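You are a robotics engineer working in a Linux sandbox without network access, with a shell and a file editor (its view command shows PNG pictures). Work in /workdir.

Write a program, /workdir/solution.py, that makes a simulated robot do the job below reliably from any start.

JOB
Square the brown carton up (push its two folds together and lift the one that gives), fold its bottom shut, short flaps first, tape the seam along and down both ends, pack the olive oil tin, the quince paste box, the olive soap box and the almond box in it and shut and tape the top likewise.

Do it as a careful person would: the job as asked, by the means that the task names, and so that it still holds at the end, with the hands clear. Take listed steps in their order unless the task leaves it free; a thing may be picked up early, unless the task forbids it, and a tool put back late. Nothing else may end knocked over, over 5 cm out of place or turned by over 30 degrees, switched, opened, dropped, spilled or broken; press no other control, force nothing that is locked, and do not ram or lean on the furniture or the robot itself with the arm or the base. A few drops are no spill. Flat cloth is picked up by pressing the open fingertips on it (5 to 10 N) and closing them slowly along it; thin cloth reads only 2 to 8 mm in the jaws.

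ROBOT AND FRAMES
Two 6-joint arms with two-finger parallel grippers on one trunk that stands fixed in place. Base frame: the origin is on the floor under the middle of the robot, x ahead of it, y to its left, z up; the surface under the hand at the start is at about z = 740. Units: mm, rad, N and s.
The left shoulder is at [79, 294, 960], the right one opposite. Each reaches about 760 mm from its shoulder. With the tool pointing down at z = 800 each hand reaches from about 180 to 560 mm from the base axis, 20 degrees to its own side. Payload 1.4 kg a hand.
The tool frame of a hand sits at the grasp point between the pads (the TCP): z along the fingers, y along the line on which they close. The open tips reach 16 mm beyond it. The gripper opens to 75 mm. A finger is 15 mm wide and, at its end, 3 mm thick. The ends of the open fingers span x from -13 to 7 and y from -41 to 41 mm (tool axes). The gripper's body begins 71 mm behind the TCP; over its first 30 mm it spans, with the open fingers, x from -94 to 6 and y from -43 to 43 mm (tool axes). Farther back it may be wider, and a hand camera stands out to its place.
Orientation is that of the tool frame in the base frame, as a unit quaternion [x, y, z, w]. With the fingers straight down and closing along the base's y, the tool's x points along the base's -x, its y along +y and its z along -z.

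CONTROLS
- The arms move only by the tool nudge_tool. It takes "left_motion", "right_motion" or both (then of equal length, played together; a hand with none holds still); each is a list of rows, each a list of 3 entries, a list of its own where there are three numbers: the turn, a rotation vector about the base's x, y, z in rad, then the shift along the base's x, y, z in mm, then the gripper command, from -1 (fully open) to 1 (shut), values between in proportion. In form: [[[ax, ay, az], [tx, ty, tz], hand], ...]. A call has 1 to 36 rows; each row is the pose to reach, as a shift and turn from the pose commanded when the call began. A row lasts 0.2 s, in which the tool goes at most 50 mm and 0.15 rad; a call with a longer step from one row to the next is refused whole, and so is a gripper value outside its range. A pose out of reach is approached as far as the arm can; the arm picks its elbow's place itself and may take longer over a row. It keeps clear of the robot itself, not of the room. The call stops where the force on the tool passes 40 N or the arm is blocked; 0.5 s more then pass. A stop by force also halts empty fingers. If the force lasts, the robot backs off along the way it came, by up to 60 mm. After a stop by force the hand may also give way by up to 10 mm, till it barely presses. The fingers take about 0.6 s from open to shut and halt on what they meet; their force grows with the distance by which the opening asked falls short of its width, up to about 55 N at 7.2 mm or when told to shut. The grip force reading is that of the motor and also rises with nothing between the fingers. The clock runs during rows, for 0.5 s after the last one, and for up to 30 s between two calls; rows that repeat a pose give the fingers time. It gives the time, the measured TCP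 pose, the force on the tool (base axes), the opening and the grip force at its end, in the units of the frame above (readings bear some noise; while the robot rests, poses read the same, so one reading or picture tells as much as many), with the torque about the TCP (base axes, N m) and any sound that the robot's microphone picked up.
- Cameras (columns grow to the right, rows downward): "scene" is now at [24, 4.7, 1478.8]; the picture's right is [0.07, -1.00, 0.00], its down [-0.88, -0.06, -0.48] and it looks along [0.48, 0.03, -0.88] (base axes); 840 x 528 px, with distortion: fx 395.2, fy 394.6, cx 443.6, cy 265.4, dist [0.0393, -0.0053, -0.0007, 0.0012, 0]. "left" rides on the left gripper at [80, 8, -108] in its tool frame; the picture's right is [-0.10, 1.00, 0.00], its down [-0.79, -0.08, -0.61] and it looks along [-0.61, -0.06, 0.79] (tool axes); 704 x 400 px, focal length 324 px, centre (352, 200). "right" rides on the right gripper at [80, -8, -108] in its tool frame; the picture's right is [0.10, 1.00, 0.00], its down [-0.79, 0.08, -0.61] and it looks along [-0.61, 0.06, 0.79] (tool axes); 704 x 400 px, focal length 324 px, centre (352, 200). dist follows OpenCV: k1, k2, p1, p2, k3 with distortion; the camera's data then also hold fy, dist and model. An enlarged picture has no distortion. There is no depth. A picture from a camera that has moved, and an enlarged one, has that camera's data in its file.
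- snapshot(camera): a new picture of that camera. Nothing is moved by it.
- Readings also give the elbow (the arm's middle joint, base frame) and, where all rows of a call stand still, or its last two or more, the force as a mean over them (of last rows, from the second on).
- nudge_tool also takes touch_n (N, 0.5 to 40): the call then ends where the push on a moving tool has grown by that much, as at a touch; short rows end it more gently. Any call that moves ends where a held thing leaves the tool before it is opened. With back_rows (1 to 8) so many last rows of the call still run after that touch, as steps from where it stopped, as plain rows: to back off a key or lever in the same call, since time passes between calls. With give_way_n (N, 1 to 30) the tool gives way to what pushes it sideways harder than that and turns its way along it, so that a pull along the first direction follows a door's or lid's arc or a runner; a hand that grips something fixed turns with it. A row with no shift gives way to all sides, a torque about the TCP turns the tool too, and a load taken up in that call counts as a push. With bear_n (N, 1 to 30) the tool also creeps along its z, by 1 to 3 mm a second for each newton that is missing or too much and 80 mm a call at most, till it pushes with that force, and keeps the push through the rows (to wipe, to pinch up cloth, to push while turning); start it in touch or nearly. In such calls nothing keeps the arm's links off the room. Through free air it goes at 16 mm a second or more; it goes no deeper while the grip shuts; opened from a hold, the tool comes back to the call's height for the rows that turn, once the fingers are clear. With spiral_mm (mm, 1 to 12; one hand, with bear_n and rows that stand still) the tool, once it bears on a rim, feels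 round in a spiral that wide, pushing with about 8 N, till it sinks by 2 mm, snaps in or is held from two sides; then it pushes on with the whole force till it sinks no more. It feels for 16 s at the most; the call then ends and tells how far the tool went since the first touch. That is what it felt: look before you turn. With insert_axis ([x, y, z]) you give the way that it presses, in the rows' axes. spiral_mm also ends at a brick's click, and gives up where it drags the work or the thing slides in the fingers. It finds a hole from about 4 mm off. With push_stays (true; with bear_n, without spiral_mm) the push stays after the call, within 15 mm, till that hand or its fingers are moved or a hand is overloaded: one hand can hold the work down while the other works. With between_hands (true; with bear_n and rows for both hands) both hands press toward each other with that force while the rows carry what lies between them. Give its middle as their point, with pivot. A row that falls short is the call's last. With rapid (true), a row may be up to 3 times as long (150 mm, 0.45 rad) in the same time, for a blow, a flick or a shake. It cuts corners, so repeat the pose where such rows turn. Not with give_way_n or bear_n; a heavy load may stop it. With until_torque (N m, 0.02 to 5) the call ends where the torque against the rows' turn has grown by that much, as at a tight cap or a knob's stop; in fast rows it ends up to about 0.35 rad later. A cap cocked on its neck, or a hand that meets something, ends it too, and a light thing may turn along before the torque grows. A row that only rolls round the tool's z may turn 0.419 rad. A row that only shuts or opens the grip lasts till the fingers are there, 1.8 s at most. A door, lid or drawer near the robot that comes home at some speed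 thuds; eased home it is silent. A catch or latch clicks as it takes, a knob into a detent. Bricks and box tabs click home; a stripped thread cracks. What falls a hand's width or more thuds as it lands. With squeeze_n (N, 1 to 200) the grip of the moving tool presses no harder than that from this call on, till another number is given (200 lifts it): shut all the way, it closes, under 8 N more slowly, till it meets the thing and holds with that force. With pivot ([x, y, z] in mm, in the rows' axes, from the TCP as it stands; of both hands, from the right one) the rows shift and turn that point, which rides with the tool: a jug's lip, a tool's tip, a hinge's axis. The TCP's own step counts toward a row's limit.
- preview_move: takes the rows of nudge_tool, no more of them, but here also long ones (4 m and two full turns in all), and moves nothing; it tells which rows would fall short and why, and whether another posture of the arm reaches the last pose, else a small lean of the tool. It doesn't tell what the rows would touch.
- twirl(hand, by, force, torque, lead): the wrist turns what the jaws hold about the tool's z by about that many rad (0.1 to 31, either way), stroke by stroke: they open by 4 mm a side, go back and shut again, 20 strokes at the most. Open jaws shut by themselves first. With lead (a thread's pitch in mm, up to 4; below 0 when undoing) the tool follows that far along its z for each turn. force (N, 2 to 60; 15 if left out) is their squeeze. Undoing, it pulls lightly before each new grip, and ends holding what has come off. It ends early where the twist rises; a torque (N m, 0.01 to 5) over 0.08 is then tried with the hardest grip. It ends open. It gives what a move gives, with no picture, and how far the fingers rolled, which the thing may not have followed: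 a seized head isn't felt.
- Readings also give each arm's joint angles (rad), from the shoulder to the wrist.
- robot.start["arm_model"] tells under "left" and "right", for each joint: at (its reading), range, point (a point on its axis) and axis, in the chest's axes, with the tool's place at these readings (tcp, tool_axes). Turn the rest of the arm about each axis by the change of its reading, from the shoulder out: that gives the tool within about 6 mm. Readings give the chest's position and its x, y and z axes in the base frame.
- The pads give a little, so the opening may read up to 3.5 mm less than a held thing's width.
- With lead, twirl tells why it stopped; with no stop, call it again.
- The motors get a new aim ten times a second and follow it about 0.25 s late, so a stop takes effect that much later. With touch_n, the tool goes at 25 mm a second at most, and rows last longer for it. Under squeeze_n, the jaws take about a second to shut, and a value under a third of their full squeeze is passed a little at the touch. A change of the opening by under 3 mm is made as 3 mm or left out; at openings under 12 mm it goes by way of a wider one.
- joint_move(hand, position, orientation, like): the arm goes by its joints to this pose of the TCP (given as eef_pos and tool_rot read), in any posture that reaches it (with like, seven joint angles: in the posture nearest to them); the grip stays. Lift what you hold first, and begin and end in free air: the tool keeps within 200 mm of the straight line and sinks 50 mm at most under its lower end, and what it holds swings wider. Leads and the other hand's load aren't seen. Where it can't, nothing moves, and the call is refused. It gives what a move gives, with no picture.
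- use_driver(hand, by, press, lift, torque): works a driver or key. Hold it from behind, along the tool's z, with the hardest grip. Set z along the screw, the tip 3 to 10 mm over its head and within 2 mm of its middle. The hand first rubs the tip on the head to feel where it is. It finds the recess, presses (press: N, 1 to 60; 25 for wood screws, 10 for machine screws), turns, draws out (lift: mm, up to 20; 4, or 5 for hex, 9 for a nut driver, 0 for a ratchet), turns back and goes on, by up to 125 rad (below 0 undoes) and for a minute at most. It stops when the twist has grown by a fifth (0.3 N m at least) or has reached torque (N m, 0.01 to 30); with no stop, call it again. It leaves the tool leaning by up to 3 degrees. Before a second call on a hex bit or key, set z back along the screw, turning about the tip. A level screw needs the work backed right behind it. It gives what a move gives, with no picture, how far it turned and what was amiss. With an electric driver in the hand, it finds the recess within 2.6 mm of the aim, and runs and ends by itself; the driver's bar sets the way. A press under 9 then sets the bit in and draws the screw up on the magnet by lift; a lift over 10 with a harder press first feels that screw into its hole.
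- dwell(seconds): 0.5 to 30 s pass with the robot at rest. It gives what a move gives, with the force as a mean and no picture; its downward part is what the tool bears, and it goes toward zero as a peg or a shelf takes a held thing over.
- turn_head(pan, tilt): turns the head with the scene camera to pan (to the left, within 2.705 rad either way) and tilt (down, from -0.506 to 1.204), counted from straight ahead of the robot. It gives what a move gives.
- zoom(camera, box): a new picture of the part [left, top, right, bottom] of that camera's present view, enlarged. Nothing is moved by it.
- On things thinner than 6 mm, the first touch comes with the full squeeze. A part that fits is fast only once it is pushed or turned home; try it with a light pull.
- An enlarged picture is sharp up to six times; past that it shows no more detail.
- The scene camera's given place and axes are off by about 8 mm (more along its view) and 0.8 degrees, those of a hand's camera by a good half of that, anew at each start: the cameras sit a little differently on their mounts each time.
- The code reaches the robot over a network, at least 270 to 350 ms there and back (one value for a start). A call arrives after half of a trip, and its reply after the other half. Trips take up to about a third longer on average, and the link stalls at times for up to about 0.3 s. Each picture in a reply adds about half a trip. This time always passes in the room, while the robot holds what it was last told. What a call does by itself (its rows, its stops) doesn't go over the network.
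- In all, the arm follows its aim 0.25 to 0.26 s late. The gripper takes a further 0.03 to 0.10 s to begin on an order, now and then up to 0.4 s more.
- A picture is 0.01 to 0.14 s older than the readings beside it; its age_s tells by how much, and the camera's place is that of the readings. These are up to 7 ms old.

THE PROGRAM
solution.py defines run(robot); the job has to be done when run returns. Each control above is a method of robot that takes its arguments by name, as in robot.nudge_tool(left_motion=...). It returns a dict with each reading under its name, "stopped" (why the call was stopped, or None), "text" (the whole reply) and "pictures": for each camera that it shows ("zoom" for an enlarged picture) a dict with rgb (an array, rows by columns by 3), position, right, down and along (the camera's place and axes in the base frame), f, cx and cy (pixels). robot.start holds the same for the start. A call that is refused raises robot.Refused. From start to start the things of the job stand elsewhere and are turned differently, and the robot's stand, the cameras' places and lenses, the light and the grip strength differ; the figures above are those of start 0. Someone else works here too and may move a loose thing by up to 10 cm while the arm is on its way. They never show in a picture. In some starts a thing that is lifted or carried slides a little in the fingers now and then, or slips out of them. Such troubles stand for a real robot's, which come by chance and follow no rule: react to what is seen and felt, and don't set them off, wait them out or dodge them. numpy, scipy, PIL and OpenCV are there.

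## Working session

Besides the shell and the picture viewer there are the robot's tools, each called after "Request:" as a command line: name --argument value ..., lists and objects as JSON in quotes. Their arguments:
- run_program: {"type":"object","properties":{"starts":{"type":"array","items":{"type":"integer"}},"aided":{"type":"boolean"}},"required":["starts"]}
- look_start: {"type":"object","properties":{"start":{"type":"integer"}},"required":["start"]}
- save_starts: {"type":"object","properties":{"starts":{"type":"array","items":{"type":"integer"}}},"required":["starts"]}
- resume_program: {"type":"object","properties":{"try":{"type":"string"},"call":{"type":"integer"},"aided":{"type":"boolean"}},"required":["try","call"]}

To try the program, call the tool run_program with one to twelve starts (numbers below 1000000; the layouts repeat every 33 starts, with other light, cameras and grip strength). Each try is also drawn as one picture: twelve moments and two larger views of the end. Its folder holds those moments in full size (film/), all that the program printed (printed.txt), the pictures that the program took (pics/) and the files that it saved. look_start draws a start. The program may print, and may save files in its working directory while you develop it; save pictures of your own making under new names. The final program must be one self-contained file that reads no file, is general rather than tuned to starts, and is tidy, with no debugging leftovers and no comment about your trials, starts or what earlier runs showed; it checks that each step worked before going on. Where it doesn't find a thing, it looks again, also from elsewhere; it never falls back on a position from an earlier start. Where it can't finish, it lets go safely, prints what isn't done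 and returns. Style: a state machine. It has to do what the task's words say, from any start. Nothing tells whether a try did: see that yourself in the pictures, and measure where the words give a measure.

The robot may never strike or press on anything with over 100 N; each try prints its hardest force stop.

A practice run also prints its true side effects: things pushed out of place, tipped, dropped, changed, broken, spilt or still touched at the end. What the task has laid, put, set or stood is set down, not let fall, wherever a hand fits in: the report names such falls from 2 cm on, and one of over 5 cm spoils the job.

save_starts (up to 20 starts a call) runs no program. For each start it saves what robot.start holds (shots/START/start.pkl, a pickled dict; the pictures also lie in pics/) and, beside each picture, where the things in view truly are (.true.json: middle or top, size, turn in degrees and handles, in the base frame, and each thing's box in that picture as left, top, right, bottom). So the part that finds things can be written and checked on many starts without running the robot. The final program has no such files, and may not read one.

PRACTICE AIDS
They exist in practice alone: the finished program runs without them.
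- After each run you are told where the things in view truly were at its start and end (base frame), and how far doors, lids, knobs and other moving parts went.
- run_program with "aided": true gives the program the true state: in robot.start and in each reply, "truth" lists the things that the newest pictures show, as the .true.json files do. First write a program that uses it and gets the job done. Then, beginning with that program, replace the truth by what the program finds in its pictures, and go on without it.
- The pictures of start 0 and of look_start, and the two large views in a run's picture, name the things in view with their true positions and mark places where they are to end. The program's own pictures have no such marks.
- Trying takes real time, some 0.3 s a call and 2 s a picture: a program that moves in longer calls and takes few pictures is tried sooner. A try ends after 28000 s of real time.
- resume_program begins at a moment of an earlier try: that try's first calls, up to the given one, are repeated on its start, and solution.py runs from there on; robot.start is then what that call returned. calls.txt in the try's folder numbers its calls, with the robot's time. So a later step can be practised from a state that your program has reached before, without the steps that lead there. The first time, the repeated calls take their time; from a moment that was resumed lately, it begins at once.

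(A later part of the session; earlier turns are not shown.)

```bash
cd /workdir; cat src/b_pic.py src/c_find.py src/d_eyes.py
```

```text
# ---------------------------------------------------------------------------------------------- pictures

class Picture:
    """A picture with its camera. `mount` corrects the camera's pose: a shift and a turn in its own axes."""

    def __init__(self, data, mount=np.zeros(6)):
        self.data = data
        self.rgb = np.asarray(data['rgb'])
        axes = np.array([data['right'], data['down'], data['along']], float).T
        self.eye = vec(*data['position']) + axes @ mount[:3]
        self.axes = axes @ Rotation.from_rotvec(mount[3:], degrees=True).as_matrix()
        self.focal = vec(data['f'], data.get('fy', data['f']))
        self.centre = vec(data['cx'], data['cy'])
        self.lens = np.array(data.get('dist', np.zeros(5)), float)

    def project(self, points):
        d = (np.asarray(points) - self.eye) @ self.axes
        x, y = (np.clip(d[..., k] / np.maximum(d[..., 2], 1), -2, 2) for k in (0, 1))
        k1, k2, p1, p2, k3 = self.lens
        r = x * x + y * y
        scale = 1 + r * (k1 + r * (k2 + r * k3))
        return self.centre + self.focal * np.stack([x * scale + 2 * p1 * x * y + p2 * (r + 2 * x * x),
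                                                    y * scale + p1 * (r + 2 * y * y) + 2 * p2 * x * y], -1)

    def rays(self, pixels):
        flat = cv2.undistortPoints(((np.reshape(pixels, (-1, 1, 2)) - self.centre) / self.focal), np.eye(3), self.lens)
        return np.c_[flat[:, 0], np.ones(len(flat))] @ self.axes.T

    def on_level(self, pixels, z):
        rays = self.rays(pixels)
        return self.eye + rays * (z - self.eye[2]) / rays[:, 2:]

    def inside(self, pixels, border=1):
        return np.all((pixels >= border) & (pixels < vec(*self.rgb.shape[1::-1]) - 1 - border), -1)

    def sample(self, points, image=None):
        """The picture's colours (or another image's values) at points in space; black outside."""
        pixels = self.project(points).astype(np.float32)
        flat = pixels.reshape(-1, pixels.shape[-2], 2)
        values = cv2.remap(self.rgb if image is None else image, flat, None, cv2.INTER_LINEAR)
        return values.reshape(pixels.shape[:-1] + values.shape[2:])


class Grid:
    """A raster over the table, seen from above: rows run toward the robot and columns to its right."""

    def __init__(self, far, near, left, right, step):
        self.corner, self.step = vec(far, left), step
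        self.xy = np.stack(np.meshgrid(np.arange(far, near, -step), np.arange(left, right, -step), indexing='ij'), -1)

    def level(self, z):
        return np.concatenate([self.xy, np.full(self.xy.shape[:2] + (1,), z)], -1)

    def point(self, pixels):
        return self.corner - np.asarray(pixels, float)[..., ::-1] * self.step

    def pixel(self, xy):
        return ((self.corner - np.asarray(xy)[..., :2]) / self.step)[..., ::-1]


def chroma(rgb):
    rgb = rgb.astype(np.float32) + 10
    return np.log(rgb[..., [0, 2]] / rgb[..., 1:2])


def rise(value, low, high):
    return np.clip((value - low) / (high - low), 0, 1)


def disc(size):
    return cv2.getStructuringElement(cv2.MORPH_ELLIPSE, (int(size) | 1,) * 2)


WHITE_FROM_TABLE = vec(0.28, 0.06)
BENCH = Grid(1000, 150, 700, -900, 4)


def white_point(picture):
    """The chroma of white in this light, taken from the green table."""
    top = picture.sample(Grid(750, 350, 300, -500, 4).level(TABLE))
    colours = chroma(top[(top.max(-1) < 230) & (top.max(-1) > 40)])
    return np.median(colours[colours[:, 0] < -0.1], 0) + WHITE_FROM_TABLE


class View(Picture):
    """A picture that tells for each pixel, from 0 to 1, how well it fits the colours of the job."""

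    def __init__(self, data, mount, white):
        super().__init__(data, mount)
        smooth = cv2.GaussianBlur(self.rgb, (0, 0), 0.8)
        red, blue = np.moveaxis(chroma(smooth) - white.astype(np.float32), -1, 0)
        self.hue, self.strength = np.degrees(np.arctan2(blue, red)) % 360, np.hypot(red, blue)
        self.value = smooth.max(-1).astype(np.float32)
        self.burnt = rise(smooth.min(-1).astype(np.float32), 225, 245)
        self.table = self.tinted(165, 214, 0.09) * (1 - rise(self.strength, 0.5, 0.6))
        self.warm = self.tinted(268, 350, 0.13)
        self.pale = (1 - rise(self.strength, 0.1, 0.16)) * rise(self.value, 110, 140) * (1 - self.table)

    def tinted(self, low, high, strength):
        return (rise(self.hue, low - 5, low + 5) * rise(self.hue, high + 5, high - 5)
                * rise(self.strength, strength * 0.8, strength * 1.2) * rise(self.value, 15, 30))

    def mm(self, point):
        """Pixels to a millimetre at a point."""
        return self.focal[0] / ((point - self.eye) @ self.axes[:, 2])

    def cover(self, solids):
        """The window of the picture round some convex solids, and which of its pixels they cover."""
        outlines = [cv2.convexHull(np.round(self.project(points) * 8).astype(np.int32)) for points in solids]
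        corners = np.concatenate(outlines)[:, 0] // 8
        size = np.array(self.rgb.shape[1::-1])
        low = np.clip(corners.min(0), 0, size - 1)
        high = np.clip(corners.max(0) + 2, low + 1, size)
        mask = np.zeros((high - low)[::-1], np.uint8)
        for outline in outlines:
            cv2.fillConvexPoly(mask, outline - (low * 8).astype(np.int32), 1, shift=3)
        return np.s_[low[1]:high[1], low[0]:high[0]], mask

    def mask(self, solids, grow=0):
        full = np.zeros(self.rgb.shape[:2], np.uint8)
        if len(solids):
            window, mask = self.cover(solids)
            full[window] = mask
        return cv2.dilate(full, disc(2 * grow + 1)).astype(np.float32)

    def total(self, weights, solids):
        window, mask = self.cover(solids)
        return cv2.mean(weights[window], mask)[0] * cv2.countNonZero(mask)

    def share(self, weights, solids):
        window, mask = self.cover(solids)
        return cv2.mean(weights[window], mask)[0]

    def around(self, weights, solids, width):
        """The mean weight in a band of some millimetres round the solids."""
        pixels = self.mm(solids[0][0])
        band = self.mask(solids, (width + 3) * pixels) - self.mask(solids, 3 * pixels)
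        return float(np.sum(band * weights) / max(band.sum(), 1))


def climb(score, start, steps, rounds):
    """A local maximum of score, by steps along each parameter that are halved from round to round."""
    best, steps = np.array(start, float), np.array(steps, float)
    top = score(best)
    for _ in range(rounds):
        for _ in range(12):
            before = top
            for step in np.diag(steps)[steps > 0]:
                for trial in (best + step, best - step):
                    value = score(trial)
                    if value > top:
                        best, top = trial, value
                        break
            if top == before:
                break
        steps /= 2
    return top, best


def best_of(score, starts, steps, keep=4, rounds=5):
    """The best maximum that is reached from the most promising starts."""
    starts = sorted(starts, key=lambda start: -score(np.array(start, float)))[:keep]
    rough = max((climb(score, start, steps, 2) for start in starts), key=lambda result: result[0])
    return climb(score, rough[1], np.array(steps) / 2, rounds - 1)[1]


def peaks(view, weights, z, size, count):
    """The places, at a height, round which most weight lies within a size."""
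    dense = cv2.GaussianBlur(view.sample(BENCH.level(z), weights), (0, 0), size / BENCH.step / 3)
    found = []
    for _ in range(count):
        _, top, _, pixel = cv2.minMaxLoc(dense)
        if top > 0.05:
            found.append(BENCH.point(pixel))
            cv2.circle(dense, pixel, int(size / BENCH.step), 0, -1)
    return found


def block(low, high):
    return np.array([(x, y, z) for x in (low[0], high[0]) for y in (low[1], high[1]) for z in (low[2], high[2])], float)


def placed(place, solids):
    return [points @ place.R.T + vec(place.x, place.y, 0) for points in solids]


# ---------------------------------------------------------------------------------------------- table

def find_table(view):
    """The table's near left corner."""
    green = (view.sample(BENCH.level(TABLE), view.table) > 0.5).astype(np.uint8)
    green = cv2.morphologyEx(cv2.morphologyEx(green, cv2.MORPH_CLOSE, disc(3)), cv2.MORPH_OPEN, disc(9))
    labels, _ = ndimage.label(green)
    sizes = np.bincount(labels.ravel())[1:] * BENCH.step ** 2
    top = np.isin(labels, np.flatnonzero(sizes > 200 ** 2) + 1)
    if not top.any():
        raise Trouble('the table is not in sight')
    near = np.percentile(np.where(top, BENCH.xy[..., 0], np.inf).min(0)[top.any(0)], 45)
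    left = np.median(np.where(top, BENCH.xy[..., 1], -np.inf).max(1)[top.any(1) & (BENCH.xy[:, 0, 0] > near)])
    return vec(near, left)


def card_patch(left, right, low, high):
    """A part of the leaning card, counted from the middle of its foot."""
    return np.array([(0.83 * up, y, TABLE + up) for y in (left, right) for up in (low, high)])


CARD = card_patch(230, -230, -9, 243)
DRAWINGS = [card_patch(y + 37, y - 37, *row) for y in (-155, -51, 51, 155) for row in ((26, 66), (133, 177))]


def find_card(view, hidden):
    """The corners of the card with the drawings that stands behind the work, if there is one."""
    drawn = view.warm * (1 - hidden) - 0.6
    paper = 0.2 * view.pale - view.table - hidden

    def score(values):
        place = Place(*values)
        return 3 * view.total(drawn, placed(place, DRAWINGS)) + view.total(paper, placed(place, [CARD]))

    starts = [(x, y, 0) for x in range(600, 900, 30) for y in range(-450, 100, 35)]
    place = Place(*best_of(score, starts, (16, 16, 5), keep=8))
    return placed(place, [CARD]) if view.share(drawn, placed(place, DRAWINGS)) > 0 else []


# ---------------------------------------------------------------------------------------------- goods

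class Good(NamedTuple):
    name: str
    length: float
    width: float
    height: float

    def solid(self, floor=TABLE):
        return block((-self.length / 2, -self.width / 2, floor), (self.length / 2, self.width / 2, floor + self.height))


TIN = Good('olive oil tin', 114, 55, 38)
QUINCE = Good('quince paste box', 90, 56, 32)
SOAP = Good('olive soap box', 80, 52, 30)
ALMOND = Good('almond box', 88, 54, 38)
GOODS = (TIN, QUINCE, SOAP, ALMOND)


def good_colour(view, good):
    if good.name == ALMOND.name:
        return view.tinted(100, 160, 0.15)
    if good.name == TIN.name:
        return view.tinted(214, 270, 0.17)
    if good.name == QUINCE.name:
        return view.tinted(275, 355, 0.38)
    bright = np.maximum(view.pale, view.burnt)
    glare = cv2.morphologyEx(bright, cv2.MORPH_OPEN, disc(80 * view.mm(vec(500, 0, TABLE))))
    cream = view.tinted(245, 350, 0.08) * (1 - rise(view.strength, 0.36, 0.46))
    return np.maximum(bright * (1 - cv2.dilate(glare, disc(9))), cream)


def find_good(view, good, hidden, seeds=None):
    """Where a good lies on the table. Pixels in `hidden` belong to other things."""
    own = good_colour(view, good) * (1 - hidden)
    weights = own - view.table * (1 - own) * (1 - hidden)

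    def solids(values):
        return placed(Place(*values), [good.solid()])

    def fit(seed):
        values = best_of(lambda v: view.total(weights, solids(v)),
                         [(*seed, yaw) for yaw in range(0, 180, 15)], (10, 10, 12), keep=3)
        grade = view.share(weights, solids(values)) - view.around(own, solids(values), 12)
        return grade, Place(*values)

    if seeds is None:
        seeds = peaks(view, own, TABLE + good.height / 2, good.length, 4)
    return max(map(fit, seeds), default=(0, None), key=lambda result: result[0])


# ---------------------------------------------------------------------------------------------- tape gun

def drum(x, y, radius, half):
    return np.array([(x + radius * cos(a), y + radius * sin(a), z) for a in range(0, 360, 20) for z in (-half, half)])


# The gun's axes: the origin in the middle of its roller, x along the handle, y toward the roll's side.
ROLL, HUB, ROLLER = drum(106, 62, 54, 25), drum(106, 62, 37, 25), drum(0, 0, 13, 28)
HANDLE = block((166, 26, -16), (291, 50, 16))
BAND = block((0, -4, -24), (1, 4, 24))
GUN_HEIGHT = 769.0


def lying_gun(place):
    """The roller's place and the axes of a gun that lies on its side."""
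    return vec(place.x, place.y, GUN_HEIGHT), place.R @ rot_x(180)


def gun_solids(place):
    roller, G = lying_gun(place)
    return [roller + points @ G.T for points in (ROLL, HANDLE, ROLLER)]


def find_gun(view, hidden):
    """The gun on the table: the place of its roller, turned along its handle."""
    orange = view.tinted(275, 355, 0.25) * (1 - hidden)
    green = view.tinted(185, 240, 0.34) * (1 - hidden)
    dark = rise(view.value, 90, 60) * (1 - view.table)
    plain = view.table * (1 - green)
    parts = ((orange - plain, ROLL), (2 * (green - orange), HUB[::2]), (green - plain, HANDLE), (dark - plain, ROLLER))

    def origin(values):
        return Place(*values).shifted(-106, 62)

    def solids(values, points):
        roller, G = lying_gun(origin(values))
        return [roller + points @ G.T]

    def fit(seed):
        values = best_of(lambda v: sum(view.total(weights, solids(v, points)) for weights, points in parts),
                         [(*seed, yaw) for yaw in range(0, 360, 10)], (10, 10, 8), keep=3)
        return min(view.share(parts[0][0], solids(values, ROLL)) * 1.5, view.share(parts[2][0], solids(values, HANDLE))), origin(values)

    return max(map(fit, peaks(view, orange, GUN_HEIGHT, 110, 3)), default=(0, None), key=lambda result: result[0])


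# ---------------------------------------------------------------------------------------------- carton

# The carton's axes: y along its length. Its flaps are listed as near, far, left and right, and their angles
# count from upright (0) to shut (90).
HALF_LONG, HALF_WIDE, FLAP = 113.5, 78.0, 75.0
INWARD = (X, -X, -Y, Y)
FLAT = block((-126, -187, TABLE + 5), (126, 187, TABLE + 7))
SLITS = [block((x, 35, TABLE + 9), (x + 70, 39, TABLE + 9)) for x in (-123, 53)]
ON_SIDE = [block((-125, -HALF_LONG, TABLE), (53, HALF_LONG, TABLE + 2 * HALF_WIDE))]


def sleeve(opening):
    """The lying carton, opened up to an angle (90 is square)."""
    bottom = block((-125, -HALF_LONG, TABLE), (125, HALF_LONG, TABLE))[::2]
    return [np.concatenate([bottom, bottom + 2 * HALF_WIDE * (Z * sin(opening) - Y * cos(opening))])]


def flap(index, top, angle):
    """The corners of a flap: the two on its hinge, then the two on its free edge."""
    inward = INWARD[index]
    depth, half = (HALF_WIDE - 1, HALF_LONG - 3) if index < 2 else (HALF_LONG - 1, HALF_WIDE - 4)
    hinge, along = Z * top - inward * depth, np.cross(Z, inward) * half
    edge = hinge + (Z * cos(angle) + inward * sin(angle)) * FLAP
    return np.array([hinge - along, hinge + along, edge + along, edge - along])


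def standing(top, angles):
    return [block((-HALF_WIDE, -HALF_LONG, TABLE), (HALF_WIDE, HALF_LONG, top)),
            *(flap(index, top, angle) for index, angle in enumerate(angles))]


def fit_carton(view, hidden, shape, starts, steps=()):
    """Fits the outline of shape(*values) to the picture. Gives a grade, the place and the values."""
    own = view.warm * (1 - hidden)
    weights = own - view.table * (1 - hidden) - view.pale * (1 - view.burnt)

    def solids(values):
        return placed(Place(*values[:3]), shape(*values[3:]))

    values = best_of(lambda v: view.total(weights, solids(v)), starts, (12, 12, 6, *steps), rounds=6)
    spoilt = view.share(view.table, solids(values)) + view.around(own, solids(values), 15)
    seen = view.share(np.maximum(view.warm, view.burnt), solids(values))
    return seen - 2 * spoilt, Place(*values[:3]), values[3:]


def find_flat(view, hidden):
    """The flat carton: its middle, turned so that y points to the fold of the upper short wall."""
    brown = view.warm * (1 - hidden) * (1 - rise(view.strength, 0.42, 0.55))
    starts = [(*seed, yaw) for seed in peaks(view, brown, TABLE, 300, 3) for yaw in range(0, 180, 10)]
    if not starts:
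        return 0, None
    grade, place, _ = fit_carton(view, hidden, lambda: [FLAT], starts)
    place = min((place, place.shifted(0, 0, 180)), key=lambda p: view.share(view.value, placed(p, SLITS)))
    return grade, place._replace(yaw=wrap(place.yaw))


# ---------------------------------------------------------------------------------------------- cameras

GRAIN = Grid(950, 180, 500, -700, 2)
HEAD_TILT = 0.96


def matches(first, second):
    """The pixels at which two pictures show the same specks of the table."""
    level = GRAIN.level(TABLE)
    tops = [picture.sample(level).astype(np.float32) for picture in (first, second)]
    logs = [np.log(top.mean(2) + 8) for top in tops]
    a, b = (np.clip(128 + 300 * (cv2.GaussianBlur(g, (0, 0), 1) - cv2.GaussianBlur(g, (0, 0), 6)), 0, 255)
            .astype(np.uint8) for g in logs)
    red, green, blue = np.moveaxis(tops[0], -1, 0)
    table = ((green > red * 1.12) & (blue > red * 1.05) & (green > blue * 0.95)).astype(np.float32)
    usable = cv2.blur(table, (17, 17)) > 0.8
    for picture in (first, second):
        usable &= picture.inside(picture.project(level), 15)
    specks = cv2.goodFeaturesToTrack(a, 400, 0.02, 6, mask=usable.astype(np.uint8), blockSize=7)
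    if specks is None:
        raise Trouble('the table is not in sight')
    there, found, _ = cv2.calcOpticalFlowPyrLK(a, b, specks, None, winSize=(17, 17), maxLevel=2)
    back, again, _ = cv2.calcOpticalFlowPyrLK(b, a, there, None, winSize=(17, 17), maxLevel=2)
    good = (found & again).ravel().astype(bool) & (np.linalg.norm((back - specks)[:, 0], axis=1) < 0.3)
    return [picture.project(np.c_[GRAIN.point(pixels[good, 0]), np.full(good.sum(), TABLE)])
            for picture, pixels in ((first, specks), (second, there))]


def find_mount(first, others):
    """How the scene camera sits on the head, from pictures of the table with the head turned."""
    pairs = [matches(first, other) for other in others]

    def misfit(mount):
        base = Picture(first.data, mount)
        errors = [(Picture(other.data, mount).project(base.on_level(here, TABLE)) - there).ravel()
                  for other, (here, there) in zip(others, pairs) if len(here)]
        return np.concatenate(errors + [0.3 * mount / vec(8, 8, 12, 1, 1, 1)])

    rough = least_squares(misfit, np.zeros(6), loss='soft_l1', f_scale=0.3).x
    return least_squares(misfit, rough, loss='cauchy', f_scale=0.3).x


class Eyes:
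    """Takes pictures with the scene camera and with the cameras on the hands."""

    def __init__(self, robot):
        self.robot = robot
        self.mount, self.white, self.head, self.whole = np.zeros(6), None, None, None

    def picture(self, pan, tilt=HEAD_TILT):
        if self.head != (pan, tilt):
            self.robot.turn_head(pan=pan, tilt=tilt)
            self.head = pan, tilt
        self.whole = Picture(self.robot.snapshot(camera='scene')['pictures']['scene'], self.mount)
        return self.whole

    def calibrate(self):
        self.mount = np.zeros(6)
        *others, first = (self.picture(*head) for head in ((0.5, 1.07), (-0.5, 1.07), (0.0, 0.75), (0.0, 1.07)))
        self.mount = find_mount(first, others)
        self.white = white_point(first)

    def view(self, pan=0.0):
        return View(self.picture(pan).data, self.mount, self.white)

    def close_up(self, points, border=40):
        """An enlarged view that shows the points and some millimetres round them."""
        points = np.concatenate([points + shift for shift in block([-border] * 3, [border] * 3)])
        for pan in (0.0, np.radians(bearing(points.mean(0)))):
            if self.head != (pan, HEAD_TILT):
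                self.picture(pan)
            pixels = self.whole.project(points)
            if self.whole.inside(pixels).all():
                break
        frame = vec(*self.whole.rgb.shape[1::-1])
        size = frame * np.clip(np.max(np.ptp(pixels, axis=0) / frame), 0.2, 1)
        low = np.clip((pixels.min(0) + pixels.max(0) - size) / 2, 0, frame - size)
        box = [int(value) for value in (*low, *(low + size))]
        return View(self.robot.zoom(camera='scene', box=box)['pictures']['zoom'], self.mount, self.white)
```

```bash
cd /workdir; cat src/e_plan.py; cat dev/h.py dev/ed.py; ./lg 092 30; ./lg 093 30; ls runs | tail -20
```

```text
# ---------------------------------------------------------------------------------------------- making room

PACKING = Place(432, 5, 0)


class Patch(NamedTuple):
    """A rectangle on the table, or an array of them."""
    x: np.ndarray
    y: np.ndarray
    yaw: np.ndarray
    half_x: np.ndarray
    half_y: np.ndarray

    def extent(self, heading):
        return self.half_x * abs(cos(heading - self.yaw)) + self.half_y * abs(sin(heading - self.yaw))

    def gap(self, other):
        headings = (self.yaw, self.yaw + 90, other.yaw, other.yaw + 90)
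        return np.max(np.broadcast_arrays(*(abs((other.x - self.x) * cos(h) + (other.y - self.y) * sin(h))
                                            - self.extent(h) - other.extent(h) for h in headings)), 0)

    def clear_of(self, others, room):
        return np.all([self.gap(other) > room for other in others], 0)


def good_patch(good, place):
    return Patch(*place, good.length / 2 + 2, good.width / 2)


def flat_patch(place):
    return Patch(*place, 126, 187)


def left_reach(place):
    return np.hypot(place.x - SHOULDER['left'][0], place.y - SHOULDER['left'][1])


class Shift(NamedTuple):
    """One good is to be carried or, where the fingers can't take it, dragged to a place."""
    good: Good
    goal: Place
    carried: bool


class Parking:
    """Plans how the goods get out of the way of the work, to where the left hand can take them for packing.

    Its tests take a place or an array of places, and some millimetres to spare.
    """

    def __init__(self, corner, work, carton, tall):
        self.corner, self.carton, self.tall = corner, carton, tall
        self.work_area = [Patch(500, -320, 0, 500, 500), Patch(work.x - 5, work.y, 0, 105, 295)] if work else []
        self.rng = np.random.default_rng(0)
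        self.shifts, self.expected = [], {}

    def parked(self, good, place, spare=0):
        return good_patch(good, place).clear_of(self.work_area, spare)

    def graspable(self, good, place, others, spare=0):
        reach = left_reach(place)
        return ((reach > 230 + spare) & (reach < 510 - spare) & Patch(*place, 36, 48).clear_of(others, spare)
                & Patch(*place, 105, 70).clear_of(self.tall, spare))

    def packable(self, good, place, others, spare=0):
        carton = Patch(*PACKING, HALF_WIDE, HALF_LONG + 5)
        return self.graspable(good, place, others, spare) & Patch(*place, 105, 70).clear_of([carton], spare)

    def rim(self, good, place):
        """How far the middle half of a good is from the table's edges."""
        patch = good_patch(good, place)
        return np.minimum(place.x - self.corner[0] - patch.extent(0) / 2, self.corner[1] - place.y - patch.extent(90) / 2)

    def draggable(self, good, start, goal, others):
        way = np.degrees(np.arctan2(goal.y - start.y, goal.x - start.x))
        patch = good_patch(good, start)
        length = np.hypot(goal.x - start.x, goal.y - start.y) + patch.extent(way)
        lane = Patch(start.x + cos(way) * length / 2, start.y + sin(way) * length / 2, way, length / 2,
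                     np.maximum(patch.extent(way + 90), good_patch(good, goal).extent(way + 90)))
        return lane.clear_of(others + [self.carton], 2) & (left_reach(goal) > 260) & (left_reach(goal) < 680)

    @staticmethod
    def others(good, places):
        return [good_patch(other, place) for other, place in places.items() if other != good]

    def some_shift(self, good, places, count=400):
        """A shift of a good to a place that is picked by chance among the useful ones."""
        start, others = places[good], self.others(good, places)
        carried = bool(self.graspable(good, start, others)) and self.rng.random() < 0.85
        x, y = self.rng.uniform(self.corner[0], 700, count), self.rng.uniform(-50, self.corner[1], count)
        swing = np.degrees(np.arctan2(y - SHOULDER['left'][1], x - SHOULDER['left'][0])) - outward('left', start.xy)
        goals = Place(x, y, self.rng.choice([90, 90, 90, 0, 45, 135], count) if carried else start.yaw + swing)
        spare = 6 if carried else 14
        graspable = self.graspable(good, goals, others, spare)
        rim = self.rim(good, goals)
        possible = ((rim > 18) & good_patch(good, goals).clear_of(others + [self.carton], 6 + spare)
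                    & (graspable if carried else self.draggable(good, start, goals, others)))
        worth = (2 * self.parked(good, goals, spare) + 0.8 * graspable + 0.4 * self.packable(good, goals, others, spare)
                 + self.rng.uniform(0, 0.5) * rise(rim, 20, 70) + self.rng.normal(0, 0.002, 2) @ np.array(goals[:2]))
        if not possible.any():
            return None
        best = np.argmax(np.where(possible, worth, -np.inf))
        return Shift(good, Place(*(float(values[best]) for values in goals)), carried)

    def unready(self, places, spare=0):
        """The goods that are in the way, or the next one to be packed if it can't be taken."""
        first = next(good for good in GOODS if good in places)
        return ([good for good, place in places.items() if not self.parked(good, place, spare)]
                or [first][:not self.packable(first, places[first], self.others(first, places), spare)])

    def later_shifts(self, places):
        places, count = dict(places), 0
        for good in [good for good in GOODS if good in places]:
            count += not self.packable(good, places[good], self.others(good, places), 3)
            del places[good]
        return count

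    def plan(self, places, tries=150):
        """The shortest series of shifts that was found."""
        best, lowest = None, np.inf
        for attempt in range(8 * tries):
            now, shifts, cost = dict(places), [], 0.0
            while (unready := self.unready(now, 5)) and cost + len(unready) < min(lowest, 14):
                choice = unready if self.rng.random() < 0.85 else list(now)
                shift = self.some_shift(choice[self.rng.integers(len(choice))], now)
                if shift:
                    cost += ((1 if shift.carried else 1.2) + norm(shift.goal.xy - now[shift.good].xy) / 2000
                             + 0.5 * rise(self.rim(shift.good, shift.goal), 60, 20))
                    now[shift.good] = shift.goal
                    shifts.append(shift)
                elif self.rng.random() < 0.2:
                    break
            if not unready and (cost := cost + 1.2 * self.later_shifts(now)) < lowest:
                best, lowest = shifts, cost
            if best is not None and attempt >= tries:
                return best
        raise Trouble('there is no room to put the goods aside')

    def next_shift(self, places):
        """What to do next, or None if all is ready. A plan is kept as long as the goods lie as it expects."""
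        if not self.unready(places):
            return None
        if not (self.shifts and all(place.near(self.expected[good], 10, 12) for good, place in places.items())):
            self.shifts, self.expected = self.plan(places), dict(places)
        shift = self.shifts.pop(0)
        self.expected[shift.good] = shift.goal
        return shift


def flat_route(start, goal, far, right):
    """Places that lead the flat carton toward a goal, with its edges kept short of `far` and left of `right`."""
    goal = goal._replace(yaw=start.yaw + np.clip(goal.yaw - start.yaw, -48, 48))
    route = [start.toward(goal, share) for share in np.linspace(0.15, 1, 7)]
    return [Place(min(place.x, far - flat_patch(place).extent(0)), max(place.y, right + flat_patch(place).extent(90)),
                  place.yaw) for place in route]
import sys,json,glob,os,re,time,importlib
sys.path.insert(0,'/workdir')
import numpy as np, cv2
from PIL import Image
np.set_printoptions(suppress=True,precision=1,linewidth=170)
def src(*parts):
    g=sys._getframe(1).f_globals
    for p in parts: exec(compile(open(f'/workdir/src/{p}.py').read(),f'/workdir/src/{p}.py','exec'),g)
def load(path):
    p=json.load(open(path.replace('.png','.json'))); p['rgb']=np.array(Image.open(path).convert('RGB')); return p
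def save(ims,cols=3,name='/workdir/m.png',w=None):
    if w: ims=[cv2.resize(i,(w,int(i.shape[0]*w/i.shape[1])),interpolation=cv2.INTER_AREA) for i in ims]
    ims=[np.dstack([i]*3) if i.ndim==2 else i for i in ims]
    H=max(i.shape[0] for i in ims);W=max(i.shape[1] for i in ims)
    M=np.zeros((H*((len(ims)+cols-1)//cols),W*cols,3),np.uint8)
    for k,i in enumerate(ims): M[k//cols*H:k//cols*H+i.shape[0],k%cols*W:k%cols*W+i.shape[1]]=i
    Image.fromarray(M).save(name)
def label(im,t,at=(3,12)):
    im=np.ascontiguousarray(im); cv2.putText(im,str(t),at,0,0.42,(0,0,0),3); cv2.putText(im,str(t),at,0,0.42,(255,255,0),1); return im
def layout(i):
    o={}
    for f in sorted(glob.glob(f'/workdir/shots/{i%33}/pics/*.true.json')):
        for x in json.load(open(f))['things']: o[x['name']]=x
    return o
def shots(run):
    out=[]
    for d in sorted(glob.glob(f'/workdir/runs/{run}*')):
        if not os.path.exists(d+'/shots.jsonl'): continue
        S=[json.loads(l) for l in open(d+'/shots.jsonl')]; F=sorted(glob.glob(d+'/pics/*.png'),key=lambda f:int(os.path.basename(f).split('_')[0]))[-len(S):]
        for s,f in zip(S,F): s['file']=f; s['run']=os.path.basename(d); out.append(s)
    return out
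def sub(f,*pairs):
    p=f'/workdir/src/{f}.py'; s=open(p).read()
    for a,b in zip(pairs[::2],pairs[1::2]):
        if isinstance(a,tuple):
            i=s.index(a[0]); j=s.index(a[1],i) if a[1] else len(s); s=s[:i]+b+s[j:]
        else:
            assert a in s,(f,a); s=s.replace(a,b)
    open(p,'w').write(s)
== 092_start24
    low grade carton 0.14 [522.4 -28.1  79.9]
    low grade carton 0.2 [523.4 -23.2  95.2]
    low grade carton 0.26 [517.1 -28.5  94.9]
    low grade carton 0.16 [529.1 -28.5  77.2]
fold_long: the carton is not to be seen
[123 t279] fold_long
    low grade carton 0.14 [521.9 -28.9  79.5]
    low grade carton 0.2 [524.6 -22.9  95.2]
    low grade carton 0.24 [515.1 -28.9  95.1]
    low grade carton 0.16 [529.1 -28.5  77.2]
fold_long: the carton is not to be seen
[134 t294] fold_long
    low grade carton 0.14 [519.4 -28.5  78.9]
    low grade carton 0.17 [519.4 -28.5  92.2]
    low grade carton 0.24 [513.6 -29.2  95.2]
    low grade carton 0.17 [529.1 -28.5  77.2]
fold_long: the carton is not to be seen
[145 t309] fold_long
    low grade carton 0.14 [522.  -28.5  79.5]
    low grade carton 0.19 [521.1 -24.   95.2]
    low grade carton 0.25 [519.8 -36.5  89.2]
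    low grade carton 0.12 [513.4 -24.   76.5]
fold_long: the carton is not to be seen
[156 t324] fold_long
    low grade carton 0.14 [521.2 -28.9  79.5]
    low grade carton 0.19 [521.5 -22.5  95.2]
    low grade carton 0.27 [526.1 -36.5  88.9]
    low grade carton 0.14 [517.1 -25.5  77.2]
fold_long: the carton is not to be seen
Not done: the job stopped at "fold_long".
== 093_start24
[96 t0] survey
[96 t0] fold_short
    carton [476. -76.   7.] err [ 3.  -2.8 -1.8] g0.89  t90 rbf=-1 rw=87 
hover [  0.2 148.7  53.7] [  -4.1 -147.6   51.5] [-3.   1.2 -0.6] [-2.8  1.4 -1. ] [476.1 -75.7   7. ] bbf=0 bw=93 fbf=0 ftf=1 lbf=0 ltf=-0 lw=87 rbf=-1 rtf=0 rw=87
0 0 [ -2.3 117.6  54.4] [   0.2 -115.9   48.2] [-3.2  1.1 -0.7] [ 2.7 -1.6 -0.2] [476.1 -74.7   7. ] bbf=0 bw=94 fbf=0 ftf=1 lbf=0 ltf=-0 lw=86 rbf=-0 rtf=0 rw=86
2 1.5 [ -0.7 112.1  56.8] [  -2.5 -111.1   48.2] [-2.6  2.  -0.3] [-0.  -1.4 -1. ] [476.  -69.3   8. ] bbf=0 bw=95 fbf=0 ftf=1 lbf=2 ltf=-0 lw=85 rbf=2 rtf=0 rw=85
4 3 [ -1.4 107.3  58.3] [  -3.1 -106.9   48.2] [-2.6  2.4 -1.8] [ 0.6 -2.5  0.3] [476.  -69.3   8. ] bbf=0 bw=95 fbf=0 ftf=1 lbf=6 ltf=-0 lw=85 rbf=5 rtf=0 rw=85
8 4 [ -2.7 100.8  58.5] [ -6.6 -96.5  50.2] [-3.2  3.6 -1. ] [ 0.5 -0.3 -0.4] [453.1 -43.3  22. ] bbf=0 btf=0 bw=114 fbf=-0 lbf=6 ltf=-0 lw=66 rbf=5 rtf=0 rw=66
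12 5 [-5.1 91.  58.5] [-10.2 -88.1  51.8] [-1.8  2.8 -0.5] [-3.2 -0.2  0. ] [442.1 -29.8  29. ] bbf=-0 btf=0 bw=125 fbf=-1 lbf=6 ltf=-0 lw=55 rbf=5 rtf=0 rw=55
15 6 [-5.7 85.6 57.8] [-13.2 -81.2  50.2] [-3.1  2.4 -1.1] [-3.4 -0.8 -1. ] [442.3 -23.2  33. ] bbf=-1 btf=0 bw=130 fbf=-1 lbf=5 ltf=-0 lw=50 rbf=4 rtf=0 rw=50
25 6 [-6.  77.  55.3] [-16.2 -73.   43.8] [-3.   3.2  0. ] [-2.3 -0.5 -1.7] [443.3 -14.8  37. ] bbf=-1 btf=0 bw=136 fbf=-1 lbf=3 ltf=-0 lw=44 rbf=4 rtf=0 rw=44
081_start24
082_start24
083_start24
084_start24
085_start1
085_start10
085_start13
085_start16
085_start19
085_start22
085_start4
085_start7
086_start16
087_start16
088_start24
089_start24
090_start24
091_start5
092_start24
093_start24
```

```bash
cd /workdir; ls dev; grep -n "def fold_short" -A28 dev/*.py | head -90; ls runs/05[0-3]*; tail -30 solution.py | cut -c1-220
```

```text
camerr.py
col.py
dry.py
e1.py
e2.py
e3.py
e4.py
e5.py
ed.py
g.py
h.py
head.py
kin.py
lay.py
lib.py
many.py
p.py
plan.txt
reach1.py
scan.py
scenes.pkl
sim.py
sweep.py
t1.py
t2.py
t_cal.py
t_card.py
t_col.py
t_find.py
t_gun.py
t_hue.py
t_k.py
t_plan.py
t_reach.py
t_sun.py
t_top.py
tp.py
tp2.py
vis.py
x.py
runs/050_start24:
calls.txt
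film
film.png
log.txt
pics
printed.txt
solution.py

runs/051_start24:
calls.txt
film
film.png
log.txt
mark_125.7.pkl
mark_141.2.pkl
mark_175.4.pkl
pics
printed.txt
solution.py

runs/052_start24:
calls.txt
film
film.png
log.txt
mark_112.5.pkl
mark_127.9.pkl
mark_168.4.pkl
mark_175.7.pkl
pics
printed.txt
solution.py

runs/053_start24:
calls.txt
film
film.png
log.txt
mark_112.2.pkl
mark_127.5.pkl
mark_169.7.pkl
mark_177.7.pkl
pics
printed.txt
solution.py
        r=super().approach(*a,**k)
        if not r: print('    moved!',s.arms.robot.n)
        return r
    def true_roller(s):
        r,G=s.gun.felt(); g=s.arms.robot.truth.get('green tape gun')
        if not g: return None
        psi=bearing(G[:,2])+90; t=rot_z(psi)@X; d=vec(*g['handles'][0])-g['centre']; al=bearing((d@t,d[2]))+8.7
        G2=rot(t,90-g['tilt'])@rot_z(psi-90)@rot_x(al)@np.roll(np.eye(3),1,0); true=vec(*g['centre'])-G2@vec(137,55,0)
        print('    roller off',(true-r)@s.carton.R,'slope',round(al),'tilt',g['tilt']); return true
    def see_roller(s):
        r,G=s.gun.felt(); s.eyes.close_up(r+np.concatenate([ROLL,ROLLER])@G.T); return s.true_roller()
def run(robot):
    spy=Spy(robot)
    if RESUME[0]:
        class U(pickle.Unpickler):
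            def persistent_load(s,k): return spy if k=='spy' else globals()[k]
        state,d,spy.all=U(open(f'{RESUME[0]}/state_{RESUME[1]}.pkl','rb')).load(); job=Dev.__new__(Dev); job.__dict__=d; job.resumed=state; spy.n=RESUME[1]
    else: job=Dev(spy); job.resumed=None
    spy.job=job
    try: job.run()
    except Exception: print(traceback.format_exc()[-900:])
STOP='fold_long'; RESUME=('/workdir/runs/092_start24',96); FIX=1
def tips(arms,top,tag):
    arms.robot.snapshot(camera='scene'); T=arms.robot.truth
    print(tag,*[top.carton.local(arms.pose(h).tips)-Z*top.z for h in SIDE],*[arms.force(h)@top.carton.R for h in SIDE],vec(*true_carton(T)),flaps(T))
def fold_short(arms,top,limits):
    tips(arms,top,'hover')
    for a,F in ((0,0),(2,1.5),(4,3),(8,4),(12,5),(15,6),(25,6)):
        arms.move({h:top.short_flap(h,a,F) for h in SIDE},speed=80,hold=1); tips(arms,top,f'{a} {F}')
    raise SystemExit
```

```bash
cd /workdir; grep -n "def .*short" -A24 runs/053_start24/solution.py | cut -c1-210 | head -60; cut -c1-200 runs/053_start24/log.txt | head -30; ./sh 093 4 420 97-120
```

```text
305:def shorts(b,c,yaw,zh,over=130):
306-    put=carton_tools(c,yaw,zh)
307-    def pose(h,deg,F=0,off=0,r=58):
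308-        n=-Y*SIDE[h]; p,out=arc(-n*112-Z*3.5,n,deg,r,off)
309-        return put(h,p,sideR(h,np.interp(deg,[0,45,90,135],[0.9,0.75,0.55,0.45]),np.interp(deg,[0,90],[0.35,0.12])),-out*F)
310-    b.move(**{h:[(b.p[h]+[0,SIDE[h]*50,10],)] for h in SIDE})
311-    b.move(**{h:jpath(b,h,*pose(h,0,0,30)) for h in SIDE},hold=1)
312-    b.move(**{h:[pose(h,d,np.interp(d,[0,40],[2,4])) for d in np.linspace(0,over,10)] for h in SIDE},speed=80,hold=12); b.snap(); b.carton('over')
313-    b.move(**{h:[pose(h,d) for d in np.linspace(over,90,4)]+[pose(h,90,0,50,20)] for h in SIDE},speed=100,hold=1); b.snap(); b.carton('free')
314-def crease(b,c,yaw,zh):
315-    put=carton_tools(c,yaw,zh); B=0.88
316-    def fork(h,x,z,lean,w,F=0,back=0,which=-1,y=80):
317-        R=sideR(h,B,lean); return put(h,A(x,y*SIDE[h],z)-R[:,2]*back,R,-Z*F,w,which)
318-    b.move(**{h:[fork(h,45,5,0.3,75,0,75)] for h in SIDE},hold=1)
319-    b.move(**{h:[fork(h,45,5,0.3,75)]+[fork(h,np.interp(t,[0,0.25],[50,63]),np.interp(t,[0.5,1],[-10,-4]),np.interp(t,[0,0.6,1],[0.3,0.85,1.2]),np.interp(t,[0,0.25,0.75],[75,62,10]),2) for t in np.linspace(
320-def longs(b,c,yaw,zh,ys=78):
321-    put=carton_tools(c,yaw,zh); B=0.88
322-    def grip(h,deg,r,beta,w,F=0,back=0):
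323-        R=sideR(h,beta,np.radians(deg+2)); p,out=arc(A(77,ys*SIDE[h],0),-X,deg,r,-4); return put(h,p-R[:,2]*back,R,-Z*F,w)
324-    b.move(right=grip('right',59,10,B,0),hold=3,squeeze_n=12)
325-    b.move(left=[grip('left',59,10,B,18),grip('left',59,20,1.25,18),grip('left',59,46,1.25,18)],speed=60)
326-    b.move(left=(None,None,SHUT),hold=4,squeeze_n=12); b.snap(); b.carton('shallow'); b.show('shallow')
327-    b.move(right=[grip('right',59,12,B,24)]*2+[grip('right',56,20,1.1,30,0,10),grip('right',56,25,1.1,36,0,80)],speed=80,squeeze_n=200); b.snap(); b.carton('out')
328-    b.move(left=[grip('left',d,46,1.25,0,F) for d,F in ((62,3),(67,4),(72,5))],speed=60,hold=1); b.snap(); b.carton('72'); b.show('72','left')
329-    def far(deg,lean,w,F=0,beta=B):
--
359:def shorts(b,c,yaw,zh,over=152):
360-    put=carton_tools(c,yaw,zh); I=np.interp
361-    def pose(h,deg,F=0,off=0,r=None):
362-        n=-Y*SIDE[h]; p,out=arc(-n*112-Z*3.5,n,deg,r or I(deg,[90,150],[56,46]),off)
363-        az=-90 if h=='left' else I(deg,[0,90],[55,65])
364-        return put(h,p,aim(az,I(deg,[0,45,90,150],[52,43,32,18])),-out*F)
365-    b.move(**{h:jpath(b,h,*pose(h,0,0,30)) for h in SIDE},hold=1)
366-    b.move(**{h:[pose(h,d,I(d,[0,15,50,90,150],[0,6,5,4,6])) for d in np.linspace(0,over,12)] for h in SIDE},speed=80,hold=15); b.snap(); b.carton('over'); b.show('over')
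367-    b.move(**{h:[pose(h,d) for d in np.linspace(over,90,4)]+[pose(h,80,0,60,30)] for h in SIDE},speed=100,hold=1); b.snap(); b.carton('free')
368-def shut(b,c,yaw,zh,B=76):
369-    put=carton_tools(c,yaw,zh); I=np.interp
370-    def pinch(deg,w,F=0,Fx=0,back=0):
371-        p,out=arc(A(77,85+back,0),-X,deg,34,-4); return put('left',p,Ry(-np.radians(deg))@aim(-90,B),-Z*F-X*Fx-Y*F*0.08,w)
372-    def prod(x,y,z,F=0): return put('right',A(x,y,z),aim(80,55),-Z*F)
373-    def near(deg,F=0,off=0,y=55,r=48,down=0):
374-        p,out=arc(A(-77,y,0),X,deg,r,off); return put('right',p,aim(0,I(deg,[0,90],[55,48])),-out*F-Z*down)
375-    b.move(left=jpath(b,'left',*pinch(0,50,back=65)),right=jpath(b,'right',*prod(-20,-62,45)),hold=1)
376-    b.move(left=pinch(0,50),right=prod(-20,-62,20),speed=80,hold=1)
377-    b.move(left=pinch(0,0),hold=4,squeeze_n=40)
378-    b.move(left=pinch(0,0,7),right=prod(-20,-62,-12,2),speed=80,hold=1); b.snap(); b.carton('pinch'); b.show('pinch')
379-    b.move(left=[pinch(d,0,7) for d in np.linspace(0,84,8)[1:]]+[pinch(84,0,16)],speed=80,turn=0.5,hold=1); b.snap(); b.carton('rolled'); b.show('rolled','left')
380-    b.move(right=[prod(-20,-70,60),near(0,0,0,-60,140),near(0,0,50,-20,130),near(0,0,35,20,70),near(0,0,25)],hold=1)
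381-    ds=[0,5,10,15,20,35,50,65]; Fs=[0,4,8,12,15,11,8,6]; ff=[0,3,6,9,9,6,4,2]
382-    b.move(right=[near(d,F) for d,F in zip(ds,Fs)],left=[pinch(84,0,16,F) for F in ff],speed=60,hold=10); b.snap(); b.carton('near'); b.show('near')
383-    b.move(right=near(65,0,down=6),left=[pinch(84,0,6),pinch(60,0,4),pinch(46,0,1)],speed=100,hold=1)
restored ../022_start24/mark_72.2.pkl
     c[478.0, -68.0, 742.0] y-92.0 t0 rw=82 rtf=0 rbf=-0 lw=82 lbf=0 bw=98 ltf=0 btf=0 bbf=0
at t83 l p[369.4  48.  813.7] e[-1.5  0.8  4.2] a[-0.4 -0.2 -0.5] F[-0.6  1.3  2. ] w44.6
at t83 r p[ 366.4 -175.1  817.1] e[3.3 0.6 7.6] a[ 0.3 -0.8 -0.2] F[-2.1 -0.1  1.8] w44.6
shut t87 l p[370.3  47.5 813.9] e[-0.6  0.3  4.4] a[-0.4 -0.2 -0.8] F[-1.2  0.3  0.9] w3.0
shut t87 r p[ 367.6 -172.4  817.5] e[4.5 3.3 8. ] a[ 0.8 -0.8  0.3] F[-0.9  0.4  0.8] w3.3
    shut c[483.0, -66.0, 742.0] y-93.0 t0 rbf=-1 lbf=-2 rw=88 lw=88 fbf=0 bbf=0 bw=92 rtf=0 ltf=0 ftf=0 btf=0
55 t92 l p[305.4   2.  974.1] e[ 1.3 -2.   5.5] a[-1.3 -1.5 -0.7] F[-3.2  3.   0.5] w3.0
55 t92 r p[ 350.8 -210.9  977.8] e[7.9 4.7 9.2] a[ 1.1 -2.7 -0.2] F[-2.7  1.1 -1.4] w3.3
    55 c[333.0, -101.0, 842.0] y-83.0 t54 rbf=-1 lbf=0 rw=91 lw=91 fbf=0 bbf=0 bw=89 rtf=0 ltf=0 ftf=3
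regrip t97 l p[297.7  -0.6 962.9] e[ 1.9 -3.1 -0.1] a[-1.   0.  -0.4] F[ 0.5 -0.8 -0.1] w3.3
regrip t103 r p[ 338.6 -213.4  970.9] e[4.1 3.7 7.9] a[ 1.2 -0.5  0.4] F[1.4 1.  1.3] w3.3
    regripped c[333.0, -100.0, 842.0] y-83.0 t55 rbf=-3 lbf=2 lw=90 rw=90 fbf=0 bbf=0 bw=90 ltf=0 rtf=0 ftf=2 btf=0
90 t107 l p[435.6  25.8 973.7] e[-1.6 -1.6  5.4] a[-0.8 -0.6 -0.4] F[-4.4  1.7 -2.4] w3.3
90 t107 r p[ 479.3 -189.7  976.3] e[3.4 2.5 8. ] a[ 0.4 -1.5 -0.3] F[-3.6  0.  -1.8] w3.3
    90 c[401.0, -88.0, 867.0] y-82.0 t89 rbf=-0 lbf=-0 lw=90 rw=90 fbf=0 bbf=0 bw=90 ltf=0 rtf=0 ftf=1
    free c[401.0, -87.0, 866.0] y-82.0 t90 lbf=-0 rbf=-0 lw=90 fbf=0 rw=90 bbf=0 ltf=0 rtf=0 bw=90 ftf=1
MARK stood t 112.2
    over c[400.0, -81.0, 866.0] y-82.0 t90 lbf=161 rbf=158 lw=88 rw=88 ltf=0 rtf=0 bw=92 bbf=0 fbf=0 ftf=1
over t124 l p[461.2  19.  892.9] e[  9.7 -33.3  18.9] a[-8.1 -2.8 -1.7] F[-1.4 -3.6  2.6] w0.0
over t124 r p[ 490.8 -168.2  898. ] e[ 5.4 30.6 18.7] a[ 6.8 -1.7  1.4] F[-4.5  3.9  1.5] w0.0
    free c[401.0, -81.0, 866.0] y-82.0 t90 lbf=94 rbf=93 lw=88 rw=88 fbf=0 bbf=0 bw=92 ltf=0 rtf=0 ftf=0
MARK shorts t 127.5
    pinch c[400.0, -70.0, 866.0] y-83.0 t90 rbf=103 rw=87 lbf=94 bbf=-1 fbf=0 lw=87 bw=93 rtf=0 ftf=1 ltf=0
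pinch t138 l p[540.5  40.1 957.6] e[14.1 -4.9 50.3] a[-4.2 -8.5 -2.5] F[-0.2  1.2  7. ] w3.0
pinch t138 r p[ 470.  -149.3  923.2] e[ 7.5  4.  18. ] a[ 1.6 -1.2  0.4] F[0.9 0.4 2.6] w0.0
  >> ['stopped in row 23 (left hand): the arm was blocked; the comm']
    rolled c[404.0, -71.0, 866.0] y-84.0 t89 rbf=103 lbf=95 rw=88 lw=88 bbf=81 fbf=0 bw=92 rtf=0 ltf=0 ftf=1
rolled t144 l p[499.9  36.6 935.5] e[0. 0. 0.] a[0. 0. 0.] F[-1.9  2.4  2.5] w3.0
  >> ['stopped in row 36 (left hand): the arm was blocked; the comm']
```

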